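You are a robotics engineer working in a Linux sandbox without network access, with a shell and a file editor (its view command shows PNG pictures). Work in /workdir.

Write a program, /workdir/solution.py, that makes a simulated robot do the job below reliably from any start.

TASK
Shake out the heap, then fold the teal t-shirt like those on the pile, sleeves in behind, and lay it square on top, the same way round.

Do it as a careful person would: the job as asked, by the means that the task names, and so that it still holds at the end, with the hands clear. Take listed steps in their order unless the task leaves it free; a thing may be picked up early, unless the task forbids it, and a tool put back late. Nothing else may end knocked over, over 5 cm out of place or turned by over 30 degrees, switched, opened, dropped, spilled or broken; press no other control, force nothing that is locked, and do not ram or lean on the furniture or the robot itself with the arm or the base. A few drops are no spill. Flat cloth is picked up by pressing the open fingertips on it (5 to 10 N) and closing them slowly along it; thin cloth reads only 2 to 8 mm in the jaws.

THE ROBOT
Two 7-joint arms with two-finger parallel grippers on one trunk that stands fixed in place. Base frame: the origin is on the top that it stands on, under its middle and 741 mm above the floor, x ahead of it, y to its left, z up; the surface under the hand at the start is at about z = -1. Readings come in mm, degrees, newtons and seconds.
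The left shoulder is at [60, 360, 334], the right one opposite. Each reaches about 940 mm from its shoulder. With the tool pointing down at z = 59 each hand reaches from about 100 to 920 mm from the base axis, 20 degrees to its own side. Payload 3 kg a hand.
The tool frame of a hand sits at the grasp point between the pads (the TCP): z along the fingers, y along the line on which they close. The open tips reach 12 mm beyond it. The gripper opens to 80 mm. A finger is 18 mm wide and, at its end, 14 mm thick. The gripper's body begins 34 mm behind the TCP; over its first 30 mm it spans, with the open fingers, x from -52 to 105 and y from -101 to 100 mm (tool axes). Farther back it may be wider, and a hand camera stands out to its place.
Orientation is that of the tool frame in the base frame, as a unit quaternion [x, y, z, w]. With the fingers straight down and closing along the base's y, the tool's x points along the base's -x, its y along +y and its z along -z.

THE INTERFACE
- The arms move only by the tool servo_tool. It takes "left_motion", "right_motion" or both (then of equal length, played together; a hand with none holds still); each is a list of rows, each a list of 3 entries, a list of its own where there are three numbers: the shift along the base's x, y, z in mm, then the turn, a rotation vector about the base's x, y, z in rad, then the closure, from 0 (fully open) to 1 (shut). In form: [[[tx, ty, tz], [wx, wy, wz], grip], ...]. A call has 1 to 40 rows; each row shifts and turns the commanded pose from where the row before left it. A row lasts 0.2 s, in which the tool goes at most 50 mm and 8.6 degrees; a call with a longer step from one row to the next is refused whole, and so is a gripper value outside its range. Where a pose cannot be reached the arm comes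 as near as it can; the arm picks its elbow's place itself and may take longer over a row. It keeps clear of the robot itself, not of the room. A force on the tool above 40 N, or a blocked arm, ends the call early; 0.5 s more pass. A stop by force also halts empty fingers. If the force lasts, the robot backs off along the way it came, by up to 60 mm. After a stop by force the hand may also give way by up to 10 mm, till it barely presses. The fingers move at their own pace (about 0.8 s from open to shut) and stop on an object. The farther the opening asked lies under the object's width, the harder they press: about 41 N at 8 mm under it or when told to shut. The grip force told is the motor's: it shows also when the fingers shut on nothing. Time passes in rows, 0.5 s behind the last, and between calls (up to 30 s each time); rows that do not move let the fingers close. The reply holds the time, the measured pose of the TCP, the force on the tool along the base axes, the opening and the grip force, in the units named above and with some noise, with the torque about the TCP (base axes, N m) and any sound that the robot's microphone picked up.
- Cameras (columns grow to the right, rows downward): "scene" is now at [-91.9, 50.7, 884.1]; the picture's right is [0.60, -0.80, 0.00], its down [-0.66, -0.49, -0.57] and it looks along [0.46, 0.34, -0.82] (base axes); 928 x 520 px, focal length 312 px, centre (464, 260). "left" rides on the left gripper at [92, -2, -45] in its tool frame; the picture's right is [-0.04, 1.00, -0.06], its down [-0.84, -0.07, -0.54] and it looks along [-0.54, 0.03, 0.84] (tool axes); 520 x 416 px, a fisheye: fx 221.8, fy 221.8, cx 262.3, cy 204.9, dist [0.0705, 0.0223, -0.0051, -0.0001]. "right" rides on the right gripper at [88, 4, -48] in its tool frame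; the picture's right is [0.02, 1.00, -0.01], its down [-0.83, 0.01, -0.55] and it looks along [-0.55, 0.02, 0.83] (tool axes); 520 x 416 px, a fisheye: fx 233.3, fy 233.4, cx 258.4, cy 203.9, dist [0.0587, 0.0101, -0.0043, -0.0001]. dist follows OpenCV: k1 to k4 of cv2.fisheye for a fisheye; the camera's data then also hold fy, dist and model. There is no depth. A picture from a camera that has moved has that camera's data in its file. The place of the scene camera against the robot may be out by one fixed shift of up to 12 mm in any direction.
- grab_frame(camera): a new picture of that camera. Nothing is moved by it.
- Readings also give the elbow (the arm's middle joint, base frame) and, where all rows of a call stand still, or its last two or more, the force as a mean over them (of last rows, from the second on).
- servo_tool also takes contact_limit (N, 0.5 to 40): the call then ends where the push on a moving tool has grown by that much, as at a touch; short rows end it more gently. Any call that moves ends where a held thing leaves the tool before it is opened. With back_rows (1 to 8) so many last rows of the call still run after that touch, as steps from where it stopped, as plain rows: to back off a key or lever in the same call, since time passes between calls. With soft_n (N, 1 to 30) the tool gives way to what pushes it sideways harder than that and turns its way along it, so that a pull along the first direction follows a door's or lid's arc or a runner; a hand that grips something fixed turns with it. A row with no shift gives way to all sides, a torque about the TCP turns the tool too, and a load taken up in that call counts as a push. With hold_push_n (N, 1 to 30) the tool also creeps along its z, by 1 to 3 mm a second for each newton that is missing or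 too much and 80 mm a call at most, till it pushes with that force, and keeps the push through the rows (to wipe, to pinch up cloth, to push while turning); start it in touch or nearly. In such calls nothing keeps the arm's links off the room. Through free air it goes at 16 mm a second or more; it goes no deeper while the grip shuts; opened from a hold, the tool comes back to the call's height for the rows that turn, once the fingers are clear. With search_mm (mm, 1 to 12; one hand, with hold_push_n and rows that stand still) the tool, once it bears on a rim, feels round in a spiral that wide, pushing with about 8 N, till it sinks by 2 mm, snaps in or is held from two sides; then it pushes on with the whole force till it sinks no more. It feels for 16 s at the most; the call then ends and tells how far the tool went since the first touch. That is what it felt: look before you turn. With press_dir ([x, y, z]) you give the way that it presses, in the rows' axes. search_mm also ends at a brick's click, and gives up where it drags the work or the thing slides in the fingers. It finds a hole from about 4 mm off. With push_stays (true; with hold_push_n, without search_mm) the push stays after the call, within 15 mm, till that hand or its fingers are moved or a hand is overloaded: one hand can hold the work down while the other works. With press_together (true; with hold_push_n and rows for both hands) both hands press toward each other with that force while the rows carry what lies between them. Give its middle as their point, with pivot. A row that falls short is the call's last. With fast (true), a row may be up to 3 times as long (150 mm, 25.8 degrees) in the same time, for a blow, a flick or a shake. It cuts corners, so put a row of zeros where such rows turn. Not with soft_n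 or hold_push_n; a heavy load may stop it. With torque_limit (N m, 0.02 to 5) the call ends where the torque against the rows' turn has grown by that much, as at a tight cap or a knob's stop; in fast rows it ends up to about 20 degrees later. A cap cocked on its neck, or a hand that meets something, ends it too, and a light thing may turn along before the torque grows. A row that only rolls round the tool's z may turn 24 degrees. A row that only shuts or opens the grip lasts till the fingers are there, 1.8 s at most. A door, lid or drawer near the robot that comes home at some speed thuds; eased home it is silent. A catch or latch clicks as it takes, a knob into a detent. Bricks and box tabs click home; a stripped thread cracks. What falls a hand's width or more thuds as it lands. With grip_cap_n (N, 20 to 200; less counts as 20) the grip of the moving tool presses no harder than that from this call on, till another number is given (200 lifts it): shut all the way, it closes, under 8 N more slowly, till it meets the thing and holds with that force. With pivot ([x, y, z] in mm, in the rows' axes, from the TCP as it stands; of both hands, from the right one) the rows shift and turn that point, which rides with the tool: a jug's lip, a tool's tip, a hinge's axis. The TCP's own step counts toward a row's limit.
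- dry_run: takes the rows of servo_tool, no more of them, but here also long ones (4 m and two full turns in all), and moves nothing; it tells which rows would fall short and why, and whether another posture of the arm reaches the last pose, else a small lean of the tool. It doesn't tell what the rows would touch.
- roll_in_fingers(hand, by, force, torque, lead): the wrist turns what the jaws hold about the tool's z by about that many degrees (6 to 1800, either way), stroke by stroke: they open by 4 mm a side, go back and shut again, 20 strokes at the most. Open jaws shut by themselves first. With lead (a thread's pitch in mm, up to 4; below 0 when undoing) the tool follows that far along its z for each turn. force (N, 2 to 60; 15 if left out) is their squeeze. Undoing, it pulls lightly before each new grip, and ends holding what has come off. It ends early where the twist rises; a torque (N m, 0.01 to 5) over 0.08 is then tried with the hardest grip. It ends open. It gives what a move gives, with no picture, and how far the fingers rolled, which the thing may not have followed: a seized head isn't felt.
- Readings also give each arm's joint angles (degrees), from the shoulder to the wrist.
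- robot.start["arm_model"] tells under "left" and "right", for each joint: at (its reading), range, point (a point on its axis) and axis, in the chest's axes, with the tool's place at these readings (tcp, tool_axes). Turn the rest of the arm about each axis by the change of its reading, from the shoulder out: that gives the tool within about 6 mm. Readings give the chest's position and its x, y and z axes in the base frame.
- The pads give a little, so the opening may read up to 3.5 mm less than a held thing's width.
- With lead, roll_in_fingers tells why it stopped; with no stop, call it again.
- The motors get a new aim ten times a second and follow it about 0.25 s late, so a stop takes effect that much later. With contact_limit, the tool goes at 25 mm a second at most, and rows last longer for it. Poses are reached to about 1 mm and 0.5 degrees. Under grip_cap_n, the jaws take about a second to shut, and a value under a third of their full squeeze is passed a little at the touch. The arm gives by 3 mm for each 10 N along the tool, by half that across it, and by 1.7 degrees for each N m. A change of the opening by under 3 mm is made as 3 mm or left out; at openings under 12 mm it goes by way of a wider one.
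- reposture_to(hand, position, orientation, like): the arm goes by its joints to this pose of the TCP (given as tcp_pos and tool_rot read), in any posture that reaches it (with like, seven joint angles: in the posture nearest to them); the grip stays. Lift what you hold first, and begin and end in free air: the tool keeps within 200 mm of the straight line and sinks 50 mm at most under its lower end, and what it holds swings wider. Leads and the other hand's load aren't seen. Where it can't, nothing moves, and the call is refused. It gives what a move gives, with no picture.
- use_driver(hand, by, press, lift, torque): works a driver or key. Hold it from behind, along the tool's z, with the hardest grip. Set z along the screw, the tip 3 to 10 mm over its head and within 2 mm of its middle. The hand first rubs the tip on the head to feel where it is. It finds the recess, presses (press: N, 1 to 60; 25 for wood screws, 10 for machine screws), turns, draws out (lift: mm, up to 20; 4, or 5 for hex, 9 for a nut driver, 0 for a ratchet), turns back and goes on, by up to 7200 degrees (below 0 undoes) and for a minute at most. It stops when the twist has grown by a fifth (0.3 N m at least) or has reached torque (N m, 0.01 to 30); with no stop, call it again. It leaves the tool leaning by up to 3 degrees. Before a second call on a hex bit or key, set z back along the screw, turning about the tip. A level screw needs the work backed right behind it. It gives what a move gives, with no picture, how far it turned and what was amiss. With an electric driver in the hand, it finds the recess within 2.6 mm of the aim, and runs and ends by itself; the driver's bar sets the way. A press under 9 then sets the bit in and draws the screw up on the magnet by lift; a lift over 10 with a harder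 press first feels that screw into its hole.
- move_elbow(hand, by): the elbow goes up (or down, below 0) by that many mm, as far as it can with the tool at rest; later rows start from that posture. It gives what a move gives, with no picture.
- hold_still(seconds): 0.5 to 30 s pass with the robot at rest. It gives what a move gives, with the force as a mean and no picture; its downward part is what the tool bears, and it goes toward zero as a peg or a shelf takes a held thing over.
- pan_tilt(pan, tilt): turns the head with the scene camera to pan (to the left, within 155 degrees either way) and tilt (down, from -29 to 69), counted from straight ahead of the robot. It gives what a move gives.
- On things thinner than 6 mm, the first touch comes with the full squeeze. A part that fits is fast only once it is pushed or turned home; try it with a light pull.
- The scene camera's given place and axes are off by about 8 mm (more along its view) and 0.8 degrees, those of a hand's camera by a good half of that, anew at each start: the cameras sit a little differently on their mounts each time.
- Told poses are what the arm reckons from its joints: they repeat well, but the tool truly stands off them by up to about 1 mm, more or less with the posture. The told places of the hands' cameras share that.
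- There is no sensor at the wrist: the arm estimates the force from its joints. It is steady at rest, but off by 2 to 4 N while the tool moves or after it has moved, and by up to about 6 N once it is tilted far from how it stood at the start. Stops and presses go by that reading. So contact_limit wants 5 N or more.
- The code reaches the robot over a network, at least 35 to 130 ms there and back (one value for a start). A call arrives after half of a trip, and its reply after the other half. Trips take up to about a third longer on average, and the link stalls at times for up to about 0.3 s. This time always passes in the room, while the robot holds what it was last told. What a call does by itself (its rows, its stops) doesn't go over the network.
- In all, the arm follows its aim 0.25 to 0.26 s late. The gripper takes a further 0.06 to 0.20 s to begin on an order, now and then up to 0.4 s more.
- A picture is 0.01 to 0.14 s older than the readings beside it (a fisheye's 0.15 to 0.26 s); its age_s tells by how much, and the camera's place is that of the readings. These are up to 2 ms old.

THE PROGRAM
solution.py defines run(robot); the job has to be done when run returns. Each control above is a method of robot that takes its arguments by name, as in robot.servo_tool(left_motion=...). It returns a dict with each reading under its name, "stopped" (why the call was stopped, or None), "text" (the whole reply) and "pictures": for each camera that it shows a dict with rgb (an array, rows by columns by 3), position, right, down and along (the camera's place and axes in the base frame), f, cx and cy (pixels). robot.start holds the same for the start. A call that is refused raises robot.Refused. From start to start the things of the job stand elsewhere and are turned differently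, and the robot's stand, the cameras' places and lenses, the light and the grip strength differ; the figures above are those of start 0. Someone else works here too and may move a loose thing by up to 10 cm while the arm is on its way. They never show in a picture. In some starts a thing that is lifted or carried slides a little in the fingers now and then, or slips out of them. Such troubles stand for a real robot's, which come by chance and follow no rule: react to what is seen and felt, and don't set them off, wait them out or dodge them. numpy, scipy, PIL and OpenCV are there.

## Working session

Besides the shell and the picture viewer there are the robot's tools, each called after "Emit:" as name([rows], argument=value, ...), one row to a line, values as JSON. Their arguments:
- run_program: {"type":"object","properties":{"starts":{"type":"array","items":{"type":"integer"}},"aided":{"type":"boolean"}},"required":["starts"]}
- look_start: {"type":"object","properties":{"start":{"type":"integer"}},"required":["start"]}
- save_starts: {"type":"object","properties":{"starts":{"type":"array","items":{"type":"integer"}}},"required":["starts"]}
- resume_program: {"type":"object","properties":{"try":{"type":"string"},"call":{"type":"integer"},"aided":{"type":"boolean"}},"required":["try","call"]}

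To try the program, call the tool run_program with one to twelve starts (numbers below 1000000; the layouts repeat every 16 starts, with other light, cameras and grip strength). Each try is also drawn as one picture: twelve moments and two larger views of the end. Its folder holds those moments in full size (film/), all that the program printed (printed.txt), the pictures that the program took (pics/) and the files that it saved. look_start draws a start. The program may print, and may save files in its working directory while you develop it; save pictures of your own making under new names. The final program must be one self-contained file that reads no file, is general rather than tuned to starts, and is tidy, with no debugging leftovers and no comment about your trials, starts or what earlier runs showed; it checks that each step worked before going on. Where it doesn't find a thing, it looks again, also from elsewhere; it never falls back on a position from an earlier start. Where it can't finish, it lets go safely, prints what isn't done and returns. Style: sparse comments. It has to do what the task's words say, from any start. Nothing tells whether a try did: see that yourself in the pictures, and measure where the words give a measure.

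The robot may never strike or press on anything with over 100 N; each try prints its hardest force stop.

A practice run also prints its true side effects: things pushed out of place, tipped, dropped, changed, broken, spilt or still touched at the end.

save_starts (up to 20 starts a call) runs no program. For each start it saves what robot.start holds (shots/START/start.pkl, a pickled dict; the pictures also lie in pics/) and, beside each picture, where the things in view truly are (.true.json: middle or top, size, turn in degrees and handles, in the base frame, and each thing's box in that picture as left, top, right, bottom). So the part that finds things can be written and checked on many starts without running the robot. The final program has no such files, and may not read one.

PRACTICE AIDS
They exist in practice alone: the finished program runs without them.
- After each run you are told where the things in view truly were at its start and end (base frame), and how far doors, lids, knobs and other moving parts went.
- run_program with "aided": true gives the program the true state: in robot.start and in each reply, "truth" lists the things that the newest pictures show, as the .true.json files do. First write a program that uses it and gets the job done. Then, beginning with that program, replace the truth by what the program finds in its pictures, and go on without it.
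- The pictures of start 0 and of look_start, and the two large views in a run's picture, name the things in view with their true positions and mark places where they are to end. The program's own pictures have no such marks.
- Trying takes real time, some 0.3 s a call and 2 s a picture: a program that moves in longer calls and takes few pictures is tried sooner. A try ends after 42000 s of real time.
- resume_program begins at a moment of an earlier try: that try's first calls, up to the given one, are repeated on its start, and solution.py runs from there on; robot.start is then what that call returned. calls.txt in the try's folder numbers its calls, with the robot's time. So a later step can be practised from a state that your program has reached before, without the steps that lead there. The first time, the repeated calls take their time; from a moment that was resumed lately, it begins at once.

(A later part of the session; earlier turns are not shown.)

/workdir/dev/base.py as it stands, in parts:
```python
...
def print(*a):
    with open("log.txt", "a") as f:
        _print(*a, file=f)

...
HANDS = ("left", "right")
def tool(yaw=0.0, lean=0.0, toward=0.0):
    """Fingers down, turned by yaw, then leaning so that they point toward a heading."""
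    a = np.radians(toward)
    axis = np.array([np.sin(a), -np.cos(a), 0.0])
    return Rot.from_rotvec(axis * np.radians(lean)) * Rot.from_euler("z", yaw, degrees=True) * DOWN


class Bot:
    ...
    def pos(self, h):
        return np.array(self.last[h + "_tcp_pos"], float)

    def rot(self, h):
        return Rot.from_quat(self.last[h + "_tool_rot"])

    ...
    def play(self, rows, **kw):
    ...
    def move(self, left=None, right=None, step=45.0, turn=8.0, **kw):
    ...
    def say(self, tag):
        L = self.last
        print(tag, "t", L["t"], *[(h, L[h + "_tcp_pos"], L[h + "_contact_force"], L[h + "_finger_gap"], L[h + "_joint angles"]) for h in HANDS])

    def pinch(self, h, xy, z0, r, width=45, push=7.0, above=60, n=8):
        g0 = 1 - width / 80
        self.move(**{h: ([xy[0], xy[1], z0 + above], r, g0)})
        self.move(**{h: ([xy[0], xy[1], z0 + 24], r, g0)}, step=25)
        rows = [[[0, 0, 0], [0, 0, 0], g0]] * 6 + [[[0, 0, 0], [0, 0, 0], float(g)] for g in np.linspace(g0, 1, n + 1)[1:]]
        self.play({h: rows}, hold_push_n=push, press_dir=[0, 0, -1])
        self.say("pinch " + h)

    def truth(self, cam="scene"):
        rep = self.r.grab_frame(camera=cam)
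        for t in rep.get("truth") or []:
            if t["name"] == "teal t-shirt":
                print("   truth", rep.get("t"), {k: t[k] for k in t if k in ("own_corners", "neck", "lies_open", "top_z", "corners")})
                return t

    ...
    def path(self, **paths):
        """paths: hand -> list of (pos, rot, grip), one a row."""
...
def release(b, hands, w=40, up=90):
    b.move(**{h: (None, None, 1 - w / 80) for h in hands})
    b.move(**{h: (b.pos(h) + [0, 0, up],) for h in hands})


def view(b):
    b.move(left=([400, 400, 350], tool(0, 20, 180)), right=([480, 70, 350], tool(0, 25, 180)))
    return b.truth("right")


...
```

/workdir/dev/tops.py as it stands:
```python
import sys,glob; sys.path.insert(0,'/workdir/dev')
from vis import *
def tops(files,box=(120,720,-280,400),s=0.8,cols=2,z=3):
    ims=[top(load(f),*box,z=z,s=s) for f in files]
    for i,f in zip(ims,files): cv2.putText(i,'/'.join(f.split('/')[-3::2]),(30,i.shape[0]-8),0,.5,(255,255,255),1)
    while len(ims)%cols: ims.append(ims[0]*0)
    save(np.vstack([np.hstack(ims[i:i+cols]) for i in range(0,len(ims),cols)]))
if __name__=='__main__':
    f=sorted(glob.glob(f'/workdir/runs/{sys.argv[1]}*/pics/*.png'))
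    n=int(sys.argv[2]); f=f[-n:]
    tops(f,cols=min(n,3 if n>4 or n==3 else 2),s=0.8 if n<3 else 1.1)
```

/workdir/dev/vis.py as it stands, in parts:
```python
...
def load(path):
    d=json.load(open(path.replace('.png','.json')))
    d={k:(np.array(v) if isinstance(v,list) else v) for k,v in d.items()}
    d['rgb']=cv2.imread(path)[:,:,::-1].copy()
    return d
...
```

Emit:
resume_program(try="015_start0", call=58, aided=true)

```text
start 0: the program ran to its end; ended at 108 s after 13 calls; force stops 1, the hardest at 50 N; side effects: none; picture: runs/017_start0/film.png
truly, at the start (base frame, mm): teal t-shirt middle [365.0, 460.0, 31.0], its own corners (two of the hem, then the upper outer ends) [[289.0, 437.0, 0.0], [357.0, 462.0, 0.0], [436.0, 376.0, 0.0], [294.0, 522.0, 0.0]], the middle of its top edge [451.0, 458.0, 4.0], 21% lying open; centre cap middle [239.0, 645.0, 18.0], turned 101.0 degrees; clock movement middle [296.0, 733.0, 31.0], turned -79.0 degrees; hour hand middle [192.0, 622.0, 16.0], turned -169.0 degrees; hour marker middle [158.0, 558.0, 15.0], turned 101.0 degrees; dial nut middle [227.0, 704.0, 16.0], turned 101.0 degrees; quarter marker middle [150.0, 598.0, 15.0], turned 101.0 degrees; clock parts board middle [214.0, 671.0, 8.0], turned -79.0 degrees; yellow towel middle [488.0, -278.0, 23.0], its own corners [[384.0, -259.0, 21.0], [464.0, -347.0, 0.0], [582.0, -244.0, 0.0], [415.0, -225.0, 0.0]], 19% lying open; hour marker middle [143.0, 637.0, 15.0], turned 101.0 degrees; hour marker middle [117.0, 550.0, 15.0], turned 101.0 degrees
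truly, at the end (base frame, mm): teal t-shirt middle [333.0, 44.0, 3.0], its own corners (two of the hem, then the upper outer ends) [[537.0, 216.0, 4.0], [554.0, -101.0, 4.0], [286.0, -177.0, 4.0], [208.0, 256.0, 7.0]], the middle of its top edge [149.0, 40.0, 1.0], 87% lying open; hour marker middle [158.0, 558.0, 15.0], turned 101.0 degrees; centre cap middle [239.0, 645.0, 18.0], turned 101.0 degrees
```

```bash
cd /workdir; cat runs/017*/log.txt| sed "s/'corners.*own_corners'//"; python3 dev/tops.py 017 1; tail -qn1 runs/017*/calls.txt
```

```text
low t 92.8 ('left', [238.6, 150.8, 22.6], [1.6, -1.5, 0.3], 42.8, [24.2, 14.0, 19.6, 162.5, 34.1, 25.1, 13.9]) ('right', [253.8, -76.1, 21.7], [-1.4, -2.5, 0.4], 42.5, [32.0, 19.6, 17.4, 151.1, 23.4, 30.5, 23.1])
  stopped: stopped in row 10 (left hand): the force on the tool passed its limit at 50 N (the readings are from after the stop); the commanded pose is now the measured one
pinch t 97.8 ('left', [239.7, 151.2, 16.1], [1.5, -0.8, 5.9], 2.9, [24.2, 15.8, 19.3, 161.9, 34.1, 24.0, 13.8]) ('right', [254.3, -75.7, 15.7], [-0.4, 1.9, 0.7], 0.0, [31.8, 20.9, 17.6, 150.8, 23.7, 29.4, 22.5])
pulled t 101.5 ('left', [161.0, 146.5, 16.6], [1.6, -0.7, 5.2], 2.9, [25.0, 15.7, 27.5, 165.7, 47.7, 27.5, 9.2]) ('right', [176.1, -83.1, 15.8], [0.0, 0.6, 1.4], 0.0, [31.2, 20.3, 24.7, 155.7, 33.8, 31.7, 19.3])
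   truth None {: [[537.0, 216.0, 4.0], [554.0, -101.0, 4.0], [286.0, -177.0, 4.0], [208.0, 256.0, 7.0]], 'lies_open': 0.87, 'neck': [149.0, 40.0, 1.0]}
71 108.0 s grab_frame
```

View /tmp/a.png

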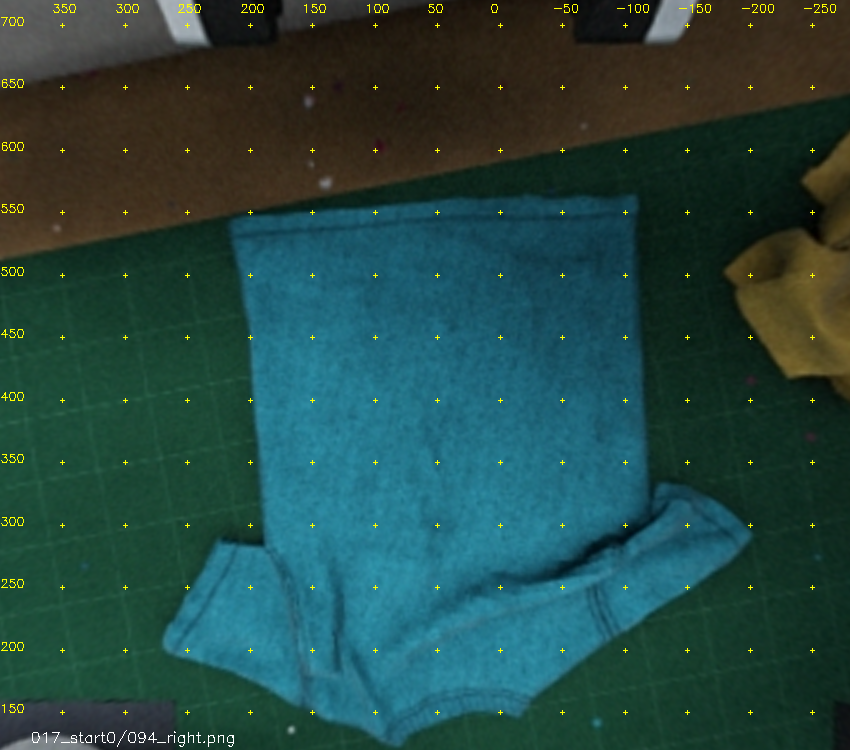

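```bash
cd /workdir; ls; ls dev runs; cat dev/base.py; cat dev/vis.py; cat dev/tops.py; cat dev/show.sh; cat dev/mont.py
```

```text
dev
pics
runs
shots
solution.py
start0
dev:
base.py
e1.py
e10.py
e11.py
e12.py
e2.py
e3.py
e4.py
e5.py
e6.py
e7.py
e8.py
e9.py
mont.py
s1.py
show.sh
tops.py
vis.py

runs:
002_start10
003_start0
004_start0
005_start0
006_start0
007_start0
008_start11
008_start15
008_start4
008_start9
009_start0
010_start0
011_start0
012_start0
013_start0
014_start0
015_start0
016_start0
017_start0
import pickle
import numpy as np
import cv2
from scipy.spatial.transform import Rotation as Rot

_print = print
def print(*a):
    with open("log.txt", "a") as f:
        _print(*a, file=f)

DOWN = Rot.from_quat([0, 1, 0, 0])
HANDS = ("left", "right")


def tool(yaw=0.0, lean=0.0, toward=0.0):
    """Fingers down, turned by yaw, then leaning so that they point toward a heading."""
    a = np.radians(toward)
    axis = np.array([np.sin(a), -np.cos(a), 0.0])
    return Rot.from_rotvec(axis * np.radians(lean)) * Rot.from_euler("z", yaw, degrees=True) * DOWN


class Bot:
    def __init__(self, robot):
        self.r = robot
        self.last = robot.start
        self.grip = {h: 1.0 if robot.start[h + "_finger_gap"] < 25 and robot.start[h + "_grip_force"] > 5 else 1 - robot.start[h + "_finger_gap"] / 80 for h in HANDS}
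        self.grip = {h: float(np.clip(g, 0, 1)) for h, g in self.grip.items()}
        self.n = 0

    def pos(self, h):
        return np.array(self.last[h + "_tcp_pos"], float)

    def rot(self, h):
        return Rot.from_quat(self.last[h + "_tool_rot"])

    def rows(self, h, p, r, g, n):
        dp = (np.array(p, float) - self.pos(h)) / n if p is not None else np.zeros(3)
        dw = (r * self.rot(h).inv()).as_rotvec() / n if r is not None else np.zeros(3)
        g = self.grip[h] if g is None else g
        return [[dp.tolist(), dw.tolist(), float(g)] for _ in range(n)]

    def play(self, rows, **kw):
        n = len(next(iter(rows.values())))
        for i in range(0, n, 40):
            self.last = self.r.servo_tool(**{h + "_motion": v[i:i + 40] for h, v in rows.items()}, **kw)
            for h, v in rows.items():
                self.grip[h] = v[i:i + 40][-1][2]
            if self.last["stopped"]:
                print("  stopped:", self.last["stopped"])
                break
        return self.last

    def move(self, left=None, right=None, step=45.0, turn=8.0, **kw):
        goals = {h: (tuple(g) + (None, None))[:3] for h, g in (("left", left), ("right", right)) if g is not None}
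        n = 1
        for h, (p, r, g) in goals.items():
            if p is not None:
                n = max(n, int(np.ceil(np.linalg.norm(np.array(p) - self.pos(h)) / step)))
            if r is not None:
                n = max(n, int(np.ceil(np.degrees((r * self.rot(h).inv()).magnitude()) / turn)))
        return self.play({h: self.rows(h, *g, n) for h, g in goals.items()}, **kw)

    def snap(self, cam, name=None):
        rep = self.r.grab_frame(camera=cam)
        pic = rep["pictures"][cam]
        self.n += 1
        pickle.dump({"pic": pic, "truth": rep.get("truth")}, open(f"{name or 'snap'}_{self.n:02d}_{cam}.pkl", "wb"))
        for t in rep.get("truth") or []:
            if "shirt" in t["name"]:
                print("   truth", self.n, t)
        return pic

    def say(self, tag):
        L = self.last
        print(tag, "t", L["t"], *[(h, L[h + "_tcp_pos"], L[h + "_contact_force"], L[h + "_finger_gap"], L[h + "_joint angles"]) for h in HANDS])

    def pinch(self, h, xy, z0, r, width=45, push=7.0, above=60, n=8):
        g0 = 1 - width / 80
        self.move(**{h: ([xy[0], xy[1], z0 + above], r, g0)})
        self.move(**{h: ([xy[0], xy[1], z0 + 24], r, g0)}, step=25)
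        rows = [[[0, 0, 0], [0, 0, 0], g0]] * 6 + [[[0, 0, 0], [0, 0, 0], float(g)] for g in np.linspace(g0, 1, n + 1)[1:]]
        self.play({h: rows}, hold_push_n=push, press_dir=[0, 0, -1])
        self.say("pinch " + h)

    def truth(self, cam="scene"):
        rep = self.r.grab_frame(camera=cam)
        for t in rep.get("truth") or []:
            if t["name"] == "teal t-shirt":
                print("   truth", rep.get("t"), {k: t[k] for k in t if k in ("own_corners", "neck", "lies_open", "top_z", "corners")})
                return t

    def pinch2(self, goals, z0, width=30, push=7.0, above=70, n=5):
        g0 = 1 - width / 80
        self.move(**{h: ([xy[0], xy[1], z0 + above], r, g0) for h, (xy, r) in goals.items()})
        self.move(**{h: ([xy[0], xy[1], z0 + 21], r, g0) for h, (xy, r) in goals.items()}, step=30)
        self.say("low")
        rows = [[[0, 0, 0], [0, 0, 0], g0]] * 4 + [[[0, 0, 0], [0, 0, 0], float(g)] for g in np.linspace(g0, 1, n + 1)[1:]]
        self.play({h: rows for h in goals}, hold_push_n=push, press_dir=[0, 0, -1])
        self.say("pinch")

    def path(self, **paths):
        """paths: hand -> list of (pos, rot, grip), one a row."""
        rows = {}
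        kw = {k: paths.pop(k) for k in list(paths) if k not in HANDS}
        for h, way in paths.items():
            p, r, out = self.pos(h), self.rot(h), []
            for q, s, g in way:
                s = r if s is None else s
                out.append([(np.array(q) - p).tolist(), (s * r.inv()).as_rotvec().tolist(), self.grip[h] if g is None else g])
                p, r = np.array(q, float), s
            rows[h] = out
        return self.play(rows, **kw)


SHOULDER = {"left": np.array([60.0, 360.0]), "right": np.array([60.0, -360.0])}


def radial(h, xy, extra=0):
    d = np.array(xy[:2], float) - SHOULDER[h]
    a = np.degrees(np.arctan2(d[1], d[0]))
    lean = np.clip((310 - np.hypot(*d)) / 3.4 + extra, 0, 38)
    return tool(a, lean, a + 180)


def arc(b, goals, h0, zend, n=8, rots=None):
    ways = {}
    for h, q in goals.items():
        p = b.pos(h); r0 = b.rot(h); r1 = (rots or {}).get(h, r0)
        w = (r1 * r0.inv()).as_rotvec()
        hh = h0[h] if isinstance(h0, dict) else h0
        ways[h] = [([*(p[:2] + (np.array(q) - p[:2]) * s), p[2] + (zend - p[2]) * s + hh * abs(np.sin(np.pi * s)) ** .7 * (s < 1)], Rot.from_rotvec(w * s) * r0, None) for s in np.linspace(0, 1, n + 1)[1:]]
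    b.path(**ways)
    b.say("arc")


def release(b, hands, w=40, up=90):
    b.move(**{h: (None, None, 1 - w / 80) for h in hands})
    b.move(**{h: (b.pos(h) + [0, 0, up],) for h in hands})


def view(b):
    b.move(left=([400, 400, 350], tool(0, 20, 180)), right=([480, 70, 350], tool(0, 25, 180)))
    return b.truth("right")


def both(x, y, z, half=243, yaw=8, lean=0):
    c, s = np.cos(np.radians(yaw)), np.sin(np.radians(yaw))
    return dict(left=([x - s * half, y + c * half, z], tool(0, lean, 180), None), right=([x + s * half, y - c * half, z], tool(0, lean, 180), None))


def pathb(b, pts, **kw):
    w = [both(*p) for p in pts]
    b.path(left=[q["left"] for q in w], right=[q["right"] for q in w], **kw)
import numpy as np, cv2, json, pickle
def load(path):
    d=json.load(open(path.replace('.png','.json')))
    d={k:(np.array(v) if isinstance(v,list) else v) for k,v in d.items()}
    d['rgb']=cv2.imread(path)[:,:,::-1].copy()
    return d
def project(pic,P):
    d=np.asarray(P,float)-pic['position']
    x,y,z=d@pic['right'],d@pic['down'],d@pic['along']
    if pic.get('model')=='fisheye':
        r=np.hypot(x,y)+1e-9; t=np.arctan2(r,z); k=pic['dist']
        td=t*(1+k[0]*t**2+k[1]*t**4+k[2]*t**6+k[3]*t**8)
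        td=np.where(t<1.3,td,50)
        return np.stack([pic['cx']+pic['f']*td*x/r,pic['cy']+pic['fy']*td*y/r],-1)
    z=np.maximum(z,1e-3)
    return np.stack([pic['cx']+pic['f']*x/z,pic['cy']+pic['f']*y/z],-1)
def top(pic,x0,x1,y0,y1,z=0,s=1.0,grid=50,marks=()):
    xs=np.arange(x1,x0,-s); ys=np.arange(y1,y0,-s)
    X,Y=np.meshgrid(xs,ys,indexing='ij')
    uv=project(pic,np.stack([X,Y,np.full_like(X,z,dtype=float)],-1)).astype(np.float32)
    im=cv2.remap(pic['rgb'],uv[...,0],uv[...,1],cv2.INTER_CUBIC)
    if grid:
        for x in range(int(np.ceil(x0/grid))*grid,int(x1),grid):
            r=int((x1-x)/s); cv2.putText(im,str(x),(0,r),0,0.4,(255,255,0),1)
            for y in range(int(np.ceil(y0/grid))*grid,int(y1),grid):
                cv2.drawMarker(im,(int((y1-y)/s),r),(255,255,0),cv2.MARKER_CROSS,4,1)
        for y in range(int(np.ceil(y0/grid))*grid,int(y1),grid):
            cv2.putText(im,str(y),(int((y1-y)/s)-10,12),0,0.4,(255,255,0),1)
    for m in marks:
        cv2.circle(im,(int((y1-m[1])/s),int((x1-m[0])/s)),4,(255,0,0),1)
    return im
def save(im,p='/tmp/a.png'): cv2.imwrite(p,np.ascontiguousarray(im[:,:,::-1]))
import sys,glob; sys.path.insert(0,'/workdir/dev')
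from vis import *
def tops(files,box=(120,720,-280,400),s=0.8,cols=2,z=3):
    ims=[top(load(f),*box,z=z,s=s) for f in files]
    for i,f in zip(ims,files): cv2.putText(i,'/'.join(f.split('/')[-3::2]),(30,i.shape[0]-8),0,.5,(255,255,255),1)
    while len(ims)%cols: ims.append(ims[0]*0)
    save(np.vstack([np.hstack(ims[i:i+cols]) for i in range(0,len(ims),cols)]))
if __name__=='__main__':
    f=sorted(glob.glob(f'/workdir/runs/{sys.argv[1]}*/pics/*.png'))
    n=int(sys.argv[2]); f=f[-n:]
    tops(f,cols=min(n,3 if n>4 or n==3 else 2),s=0.8 if n<3 else 1.1)
#!/bin/bash
# show.sh run cols width
cd /workdir
python3 dev/mont.py ${2:-3} ${3:-600} $(ls runs/$1*/pics/*.png | grep -v /000_ | ${4:-cat})
import sys,glob
from PIL import Image, ImageDraw
def mont(files,out='/tmp/a.png',cols=2,w=900):
    ims=[Image.open(f).convert('RGB') for f in files]
    ims=[i.resize((w,int(i.height*w/i.width)),Image.LANCZOS) for i in ims]
    rows=[ims[i:i+cols] for i in range(0,len(ims),cols)]
    H=sum(max(i.height for i in r) for r in rows)
    W=Image.new('RGB',(w*cols,H)); y=0;k=0
    for r in rows:
        for j,i in enumerate(r):
            W.paste(i,(j*w,y)); ImageDraw.Draw(W).text((j*w+3,y+3),files[k].split('/')[-1],fill=(255,255,0));k+=1
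        y+=max(i.height for i in r)
    W.save(out)
if __name__=='__main__':
    mont(sys.argv[3:],cols=int(sys.argv[1]),w=int(sys.argv[2]))
```

```bash
cd /workdir; for f in dev/e9.py dev/e10.py dev/e11.py dev/e12.py; do echo "# $f"; cat $f; done; cat runs/017_start0/calls.txt | cut -c1-150 | tail -30
```

```text
# dev/e9.py

def run(robot):
    import time, os
    b = Bot(robot)
    t0 = time.time()
    print(time.ctime())
    if b.grip["left"] < .9:
        b.move(left=([252, 75, 90], tool(21, 15, 21), 0), right=([402, 121, 90], tool(21, 25, 201), 0))
        b.say("above")
        b.move(left=([252, 75, 15.5],), right=([402, 121, 18.3],), step=25)
        b.say("down")
        b.move(right=([500, 159, 18.3],), step=25)
        b.say("stroke")
        b.truth("right")
        b.move(right=([590, 193, 18.0], tool(21, 10, 201)), step=25)
        b.say("stroke")
        b.move(**{h: (b.pos(h) + [0, 0, 90],) for h in HANDS})
        view(b)
    else:
        def both(x, y, z, half=243, yaw=8, lean=0):
            c, s = np.cos(np.radians(yaw)), np.sin(np.radians(yaw))
            return dict(left=([x - s * half, y + c * half, z], tool(0, lean, 180)), right=([x + s * half, y - c * half, z], tool(0, lean, 180)))
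        b.move(**both(580, 100, 400))
        b.move(**both(590, 100, 330))
        b.move(**both(400, 75, 170, lean=10), step=35)
        b.move(**both(290, 60, 150, lean=25), step=35)
        b.say("low")
        b.truth("right")
        b.move(**both(290, 60, 90, lean=25), step=35)
        b.truth("right")
        b.move(**both(385, 73, 20, lean=15), step=25)
        b.say("laid")
        release(b, HANDS)
        view(b)
    print(time.time() - t0)
# dev/e10.py

def run(robot):
    import time, os
    b = Bot(robot)
    t0 = time.time()
    b.last = robot.reposture_to(hand="left", position=[450, 330, 300], orientation=tool(0, 0, 180).as_quat().tolist(), like=[10, -20, 0, 145, 0, 60, 0])
    b.move(right=([500, -60, 250], tool(0)))
    b.pinch2({"left": ([495, 200], tool(5)), "right": ([517, -48], tool(5))}, 0, width=42, n=6)
    b.move(left=([565, 210, 20],), right=([587, -46, 20],), step=25)
    b.move(left=([565, 210, 15],), right=([587, -46, 15],), step=25)
    b.say("pulled")
    release(b, HANDS, w=46)
    t = view(b)
    b.move(right=([380, -70, 250], tool(0)))
    b.pinch2({"left": ([330, 192], tool(-5, 10, 175)), "right": ([353, -45], tool(15, 10, 195))}, 0, width=42, n=6)
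    b.move(left=([205, 182, 23], tool(-15, 25, 150)), right=([228, -59, 23], tool(15, 10, 195)), step=25)
    b.say("pulled")
    release(b, HANDS, w=46)
    t = view(b)
    print(time.time() - t0)
# dev/e11.py

def run(robot):
    b = Bot(robot)
    b.move(**both(580, 80, 400))
    b.move(**both(610, 85, 330))
    if VAR == 0:
        b.move(**both(600, 85, 170, lean=5), step=45)
        pathb(b, [(580, 80, 130, 243, 8, 10), (440, 60, 115, 243, 8, 18), (300, 40, 95, 243, 8, 25), (295, 40, 22, 243, 8, 25)], fast=True)
    else:
        b.move(**both(450, 62, 110, lean=10), step=45)
        b.move(**both(290, 40, 95, lean=25), step=35)
        b.truth("right")
        pathb(b, [(295, 40, 75, 243, 8, 25), (315, 43, 55, 243, 8, 25), (345, 47, 35, 243, 8, 25), (375, 51, 22, 243, 8, 25)])
        b.truth("right")
        b.move(**both(285, 39, 22, lean=25), step=20)
    b.say("laid")
    b.truth("right")
    release(b, HANDS)
    view(b)
# dev/e12.py

def run(robot):
    b = Bot(robot)
    b.last = robot.reposture_to(hand="left", position=[380, 300, 250], orientation=tool(0, 15, 180).as_quat().tolist(), like=[10, -20, 0, 145, 0, 60, 0])
    b.move(right=([330, -80, 200], tool(4, 20, 184)))
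    b.pinch2({"left": ([238, 152], tool(4, 25, 184)), "right": ([254, -76], tool(4, 25, 184))}, 1, width=42, n=6)
    b.move(left=([200, 149, 45], tool(4, 30, 184)), right=([216, -79, 45], tool(4, 30, 184)), step=25)
    b.move(left=([160, 146, 20], tool(4, 33, 184)), right=([176, -82, 20], tool(4, 33, 184)), step=25)
    b.move(left=([160, 146, 16.5],), right=([176, -82, 16.5],), step=25)
    b.say("pulled")
    release(b, HANDS, w=46)
    b.move(left=([330, 230, 200],), right=([330, -82, 200],))
    t = view(b)
42 66.2 s servo_tool
43 68.1 s servo_tool
44 68.2 s grab_frame
45 70.5 s servo_tool
46 70.6 s grab_frame
47 72.8 s servo_tool
48 72.9 s grab_frame
49 73.1 s grab_frame
50 75.1 s servo_tool
51 76.1 s servo_tool
52 77.5 s servo_tool
53 79.5 s servo_tool
54 79.6 s grab_frame
55 80.9 s servo_tool
56 82.4 s servo_tool
57 84.8 s servo_tool
58 85.0 s grab_frame
59 87.2 s reposture_to
60 89.8 s servo_tool
61 91.8 s servo_tool
62 92.8 s servo_tool
63 97.8 s servo_tool
64 98.9 s servo_tool
65 99.9 s servo_tool
66 101.5 s servo_tool
67 103.1 s servo_tool
68 104.2 s servo_tool
69 105.9 s servo_tool
70 107.9 s servo_tool
71 108.0 s grab_frame
```

View /workdir/start0/pics/000_scene.png

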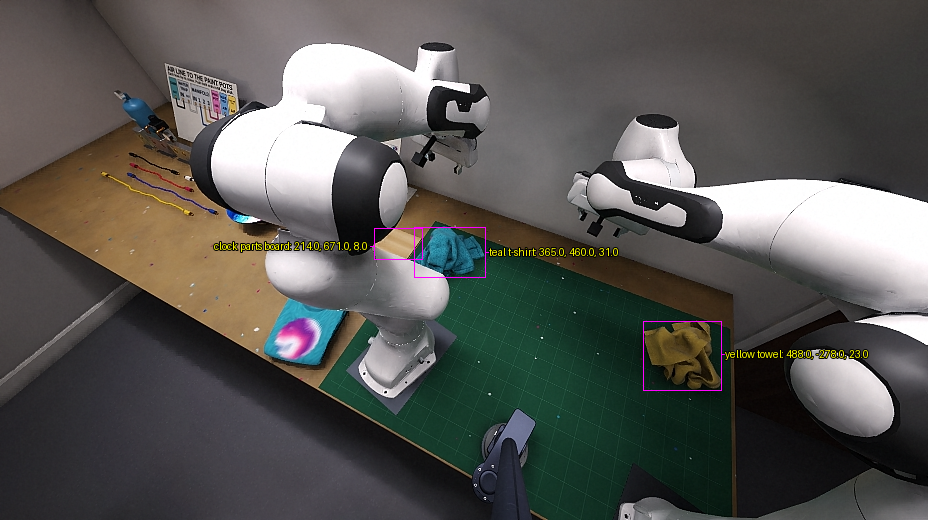

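```bash
cd /workdir; python3 dev/tops.py 017 1; cat runs/017_start0/log.txt | tail -3 | cut -c1-1500; python3 -c "
import json
for t in json.load(open('shots/0/pics/000_scene.true.json'))['things'] if isinstance(json.load(open('shots/0/pics/000_scene.true.json')),dict) else json.load(open('shots/0/pics/000_scene.true.json')):
    if 'shirt' in t['name'] or 'pile' in t['name']: print(t)
"
```

```text
pinch t 97.8 ('left', [239.7, 151.2, 16.1], [1.5, -0.8, 5.9], 2.9, [24.2, 15.8, 19.3, 161.9, 34.1, 24.0, 13.8]) ('right', [254.3, -75.7, 15.7], [-0.4, 1.9, 0.7], 0.0, [31.8, 20.9, 17.6, 150.8, 23.7, 29.4, 22.5])
pulled t 101.5 ('left', [161.0, 146.5, 16.6], [1.6, -0.7, 5.2], 2.9, [25.0, 15.7, 27.5, 165.7, 47.7, 27.5, 9.2]) ('right', [176.1, -83.1, 15.8], [0.0, 0.6, 1.4], 0.0, [31.2, 20.3, 24.7, 155.7, 33.8, 31.7, 19.3])
   truth None {'corners': [[283.0, -180.0, 11.0], [554.0, -101.0, 4.0], [537.0, 216.0, 4.0], [208.0, 267.0, 6.0]], 'top_z': 28.0, 'own_corners': [[537.0, 216.0, 4.0], [554.0, -101.0, 4.0], [286.0, -177.0, 4.0], [208.0, 256.0, 7.0]], 'lies_open': 0.87, 'neck': [149.0, 40.0, 1.0]}
{'name': 'teal t-shirt', 'centre': [365.0, 460.0, 31.0], 'corners': [[255.0, 487.0, 2.0], [438.0, 357.0, 7.0], [471.0, 441.0, 0.0], [273.0, 540.0, 2.0]], 'top_z': 110.0, 'own_corners': [[289.0, 437.0, 0.0], [357.0, 462.0, 0.0], [436.0, 376.0, 0.0], [294.0, 522.0, 0.0]], 'lies_open': 0.21, 'neck': [451.0, 458.0, 4.0], 'box': [414, 227, 485, 277]}
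```

View /tmp/a.png

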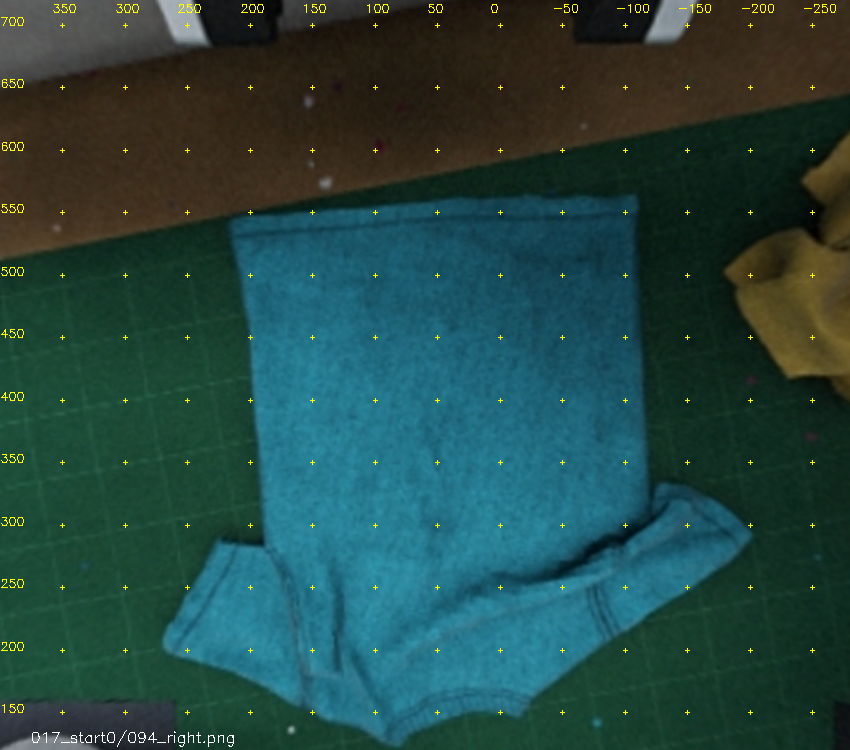

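```bash
cd /workdir; cat runs/017_start0/log.txt | head -4 | cut -c1-600; cat > dev/e13.py <<'EOF'

def press_pinch(b, goals, z0=0, width=44, n=6, above=70, depth=13.0):
    """goals: hand -> (xy, rot, extra height)"""
    g0 = 1 - width / 80
    b.move(**{h: ([*g[0], z0 + above], g[1], g0) for h, g in goals.items()})
    b.move(**{h: ([*g[0], z0 + 24 + g[2]], g[1], g0) for h, g in goals.items()}, step=30)
    b.say("near")
    b.move(**{h: ([*g[0], z0 + depth + g[2]], g[1], g0) for h, g in goals.items()}, step=6)
    b.say("low")
    rows = [[[0, 0, 0], [0, 0, 0], float(g)] for g in np.linspace(g0, 1, n + 1)[1:]]
    b.play({h: rows for h in goals})
    b.say("pinch")


def run(robot):
    import time
    t0 = time.time()
    b = Bot(robot)
    b.move(right=([330, -150, 200], tool(40, 15, 220)))
    b.pinch("right", [288, -165], 0, tool(40, 15, 220), n=6)
    b.move(right=([255, -172, 45], tool(45, 20, 225)), step=25)
    b.move(right=([228, -176, 22], tool(50, 25, 230)), step=25)
    b.move(right=([228, -176, 17],), step=25)
    release(b, ["right"], w=46)
    b.move(right=([330, -100, 250],))
    view(b)
    print(time.time() - t0)
EOF
cat dev/base.py dev/e13.py > solution.py
```

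```text
low t 92.8 ('left', [238.6, 150.8, 22.6], [1.6, -1.5, 0.3], 42.8, [24.2, 14.0, 19.6, 162.5, 34.1, 25.1, 13.9]) ('right', [253.8, -76.1, 21.7], [-1.4, -2.5, 0.4], 42.5, [32.0, 19.6, 17.4, 151.1, 23.4, 30.5, 23.1])
  stopped: stopped in row 10 (left hand): the force on the tool passed its limit at 50 N (the readings are from after the stop); the commanded pose is now the measured one
pinch t 97.8 ('left', [239.7, 151.2, 16.1], [1.5, -0.8, 5.9], 2.9, [24.2, 15.8, 19.3, 161.9, 34.1, 24.0, 13.8]) ('right', [254.3, -75.7, 15.7], [-0.4, 1.9, 0.7], 0.0, [31.8, 20.9, 17.6, 150.8, 23.7, 29.4, 22.5])
pulled t 101.5 ('left', [161.0, 146.5, 16.6], [1.6, -0.7, 5.2], 2.9, [25.0, 15.7, 27.5, 165.7, 47.7, 27.5, 9.2]) ('right', [176.1, -83.1, 15.8], [0.0, 0.6, 1.4], 0.0, [31.2, 20.3, 24.7, 155.7, 33.8, 31.7, 19.3])
```

Emit:
resume_program(try="017_start0", call=71, aided=true)

```text
start 0: the program ran to its end; ended at 131 s after 12 calls; force stops 1, the hardest at 50 N; side effects: none; picture: runs/018_start0/film.png
truly, at the start (base frame, mm): teal t-shirt middle [365.0, 460.0, 31.0], its own corners (two of the hem, then the upper outer ends) [[289.0, 437.0, 0.0], [357.0, 462.0, 0.0], [436.0, 376.0, 0.0], [294.0, 522.0, 0.0]], the middle of its top edge [451.0, 458.0, 4.0], 21% lying open; centre cap middle [239.0, 645.0, 18.0], turned 101.0 degrees; clock movement middle [296.0, 733.0, 31.0], turned -79.0 degrees; hour hand middle [192.0, 622.0, 16.0], turned -169.0 degrees; hour marker middle [158.0, 558.0, 15.0], turned 101.0 degrees; dial nut middle [227.0, 704.0, 16.0], turned 101.0 degrees; quarter marker middle [150.0, 598.0, 15.0], turned 101.0 degrees; clock parts board middle [214.0, 671.0, 8.0], turned -79.0 degrees; yellow towel middle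 [488.0, -278.0, 23.0], its own corners [[384.0, -259.0, 21.0], [464.0, -347.0, 0.0], [582.0, -244.0, 0.0], [415.0, -225.0, 0.0]], 19% lying open; hour marker middle [143.0, 637.0, 15.0], turned 101.0 degrees; hour marker middle [117.0, 550.0, 15.0], turned 101.0 degrees
truly, at the end (base frame, mm): teal t-shirt middle [329.0, 39.0, 2.0], its own corners (two of the hem, then the upper outer ends) [[537.0, 216.0, 4.0], [556.0, -101.0, 3.0], [220.0, -183.0, 9.0], [208.0, 256.0, 7.0]], the middle of its top edge [150.0, 30.0, 1.0], 91% lying open; hour marker middle [158.0, 558.0, 15.0], turned 101.0 degrees; centre cap middle [239.0, 645.0, 18.0], turned 101.0 degrees
```

```bash
cd /workdir; python3 dev/tops.py 018 1; cat runs/018_start0/log.txt | cut -c1-400
```

```text
pinch right t 121.6 ('left', [400.1, 399.4, 349.5], [1.5, -3.0, -0.5], 46.1, [-5.1, -24.3, -0.4, 138.5, -2.0, 85.6, -5.0]) ('right', [287.6, -164.1, 15.1], [-0.8, -1.3, 6.3], 3.4, [22.8, 16.2, 13.7, 160.7, -13.7, 19.1, 9.9])
   truth None {'corners': [[216.0, -192.0, 3.0], [556.0, -101.0, 3.0], [537.0, 216.0, 4.0], [208.0, 267.0, 6.0]], 'top_z': 20.0, 'own_corners': [[537.0, 216.0, 4.0], [556.0, -101.0, 3.0], [220.0, -183.0, 9.0], [208.0, 256.0, 7.0]], 'lies_open': 0.91, 'neck': [150.0, 30.0, 1.0]}
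116.49580311775208
```

View /tmp/a.png

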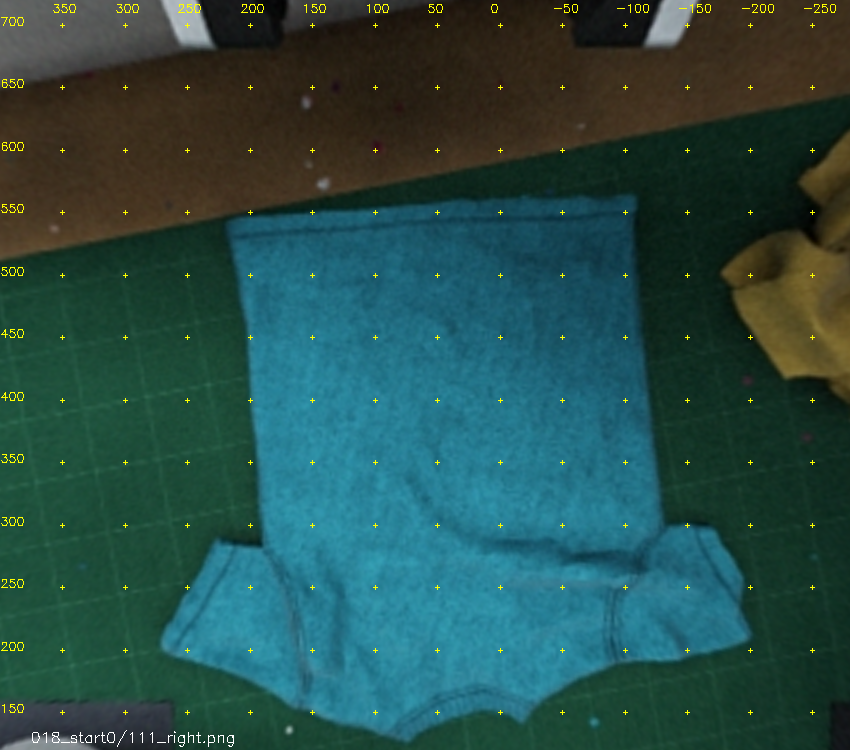

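```bash
cd /workdir; tail -2 runs/018_start0/calls.txt; cat >> dev/base.py <<'EOF'


def press_pinch(b, goals, z0=0, width=44, n=6, above=70, depth=13.0):
    """goals: hand -> (xy, rot, extra height)"""
    g0 = 1 - width / 80
    b.move(**{h: ([*g[0], z0 + above], g[1], g0) for h, g in goals.items()})
    b.move(**{h: ([*g[0], z0 + 24 + g[2]], g[1], g0) for h, g in goals.items()}, step=30)
    b.say("near")
    b.move(**{h: ([*g[0], z0 + depth + g[2]], g[1], g0) for h, g in goals.items()}, step=6)
    b.say("low")
    rows = [[[0, 0, 0], [0, 0, 0], float(g)] for g in np.linspace(g0, 1, n + 1)[1:]]
    b.play({h: rows for h in goals})
    b.say("pinch")


def tri(b, goals, n=10):
    """goals: hand -> (xy, rot, peak, zend)"""
    ways = {}
    for h, (q, r1, peak, zend) in goals.items():
        p = b.pos(h); r0 = b.rot(h)
        w = (r1 * r0.inv()).as_rotvec()
        ways[h] = [([*(p[:2] + (np.array(q) - p[:2]) * s), p[2] + (zend - p[2]) * s + peak * np.sin(np.pi * s)], Rot.from_rotvec(w * s) * r0, None) for s in np.linspace(0, 1, n + 1)[1:]]
    b.path(**ways)
    b.say("tri")
EOF
cat > dev/e14.py <<'EOF'

def run(robot):
    import time
    t0 = time.time()
    b = Bot(robot)
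    b.move(left=([300, 280, 200], tool(-30, 24, 150)), right=([513, 150, 200], tool(93)))
    press_pinch(b, {"left": ([226, 226], tool(-30, 24, 150), 1.5), "right": ([513, 206], tool(93, 20, 273), 1)})
    tri(b, {"left": ([238, 12], tool(0, 10, 180), 85, 24), "right": ([521, 72], tool(93, 25, 93), 45, 22)})
    b.truth("left")
    b.move(left=(None, None, .45), right=(None, None, .45))
    b.move(left=(b.pos("left") + [0, -40, 0],), right=(b.pos("right") + [0, -30, 5],), step=20)
    b.move(**{h: (b.pos(h) + [0, 0, 90],) for h in HANDS})
    b.move(left=([330, 250, 250], tool(0, 20, 180)), right=([520, 0, 250], tool(30)))
    view(b)
    b.move(left=([530, 50, 200], tool(-40)), right=([300, -200, 200], tool(20, 20, 200)))
    press_pinch(b, {"right": ([240, -165], tool(30, 15, 210), 1), "left": ([548, -86], tool(3), -.5)})
    tri(b, {"right": ([226, 68], tool(0, 10, 180), 85, 28), "left": ([542, 22], tool(3), 40, 20)})
    b.truth("right")
    b.move(left=(None, None, .45), right=(None, None, .45))
    b.move(left=(b.pos("left") + [0, 40, 0],), right=(b.pos("right") + [0, 40, 0],), step=20)
    b.move(**{h: (b.pos(h) + [0, 0, 90],) for h in HANDS})
    b.move(left=([500, 300, 250], tool(0)), right=([300, -50, 250], tool(0, 20, 180)))
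    view(b)
    print(time.time() - t0)
EOF
cat dev/base.py dev/e14.py > solution.py
```

```text
82 130.5 s servo_tool
83 130.6 s grab_frame
```

Emit:
resume_program(try="018_start0", call=83, aided=true)

```text
start 0: the program ran to its end; ended at 176 s after 26 calls; force stops 1, the hardest at 46 N; side effects: none; picture: runs/019_start0/film.png
truly, at the start (base frame, mm): teal t-shirt middle [365.0, 460.0, 31.0], its own corners (two of the hem, then the upper outer ends) [[289.0, 437.0, 0.0], [357.0, 462.0, 0.0], [436.0, 376.0, 0.0], [294.0, 522.0, 0.0]], the middle of its top edge [451.0, 458.0, 4.0], 21% lying open; centre cap middle [239.0, 645.0, 18.0], turned 101.0 degrees; clock movement middle [296.0, 733.0, 31.0], turned -79.0 degrees; hour hand middle [192.0, 622.0, 16.0], turned -169.0 degrees; hour marker middle [158.0, 558.0, 15.0], turned 101.0 degrees; dial nut middle [227.0, 704.0, 16.0], turned 101.0 degrees; quarter marker middle [150.0, 598.0, 15.0], turned 101.0 degrees; clock parts board middle [214.0, 671.0, 8.0], turned -79.0 degrees; yellow towel middle [488.0, -278.0, 23.0], its own corners [[384.0, -259.0, 21.0], [464.0, -347.0, 0.0], [582.0, -244.0, 0.0], [415.0, -225.0, 0.0]], 19% lying open; hour marker middle [143.0, 637.0, 15.0], turned 101.0 degrees; hour marker middle [117.0, 550.0, 15.0], turned 101.0 degrees
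truly, at the end (base frame, mm): teal t-shirt middle [328.0, 75.0, 5.0], its own corners (two of the hem, then the upper outer ends) [[544.0, 209.0, 7.0], [546.0, 49.0, 18.0], [209.0, 99.0, 17.0], [208.0, 256.0, 7.0]], the middle of its top edge [149.0, 31.0, 1.0], 66% lying open; hour marker middle [158.0, 558.0, 15.0], turned 101.0 degrees; centre cap middle [239.0, 645.0, 18.0], turned 101.0 degrees
```

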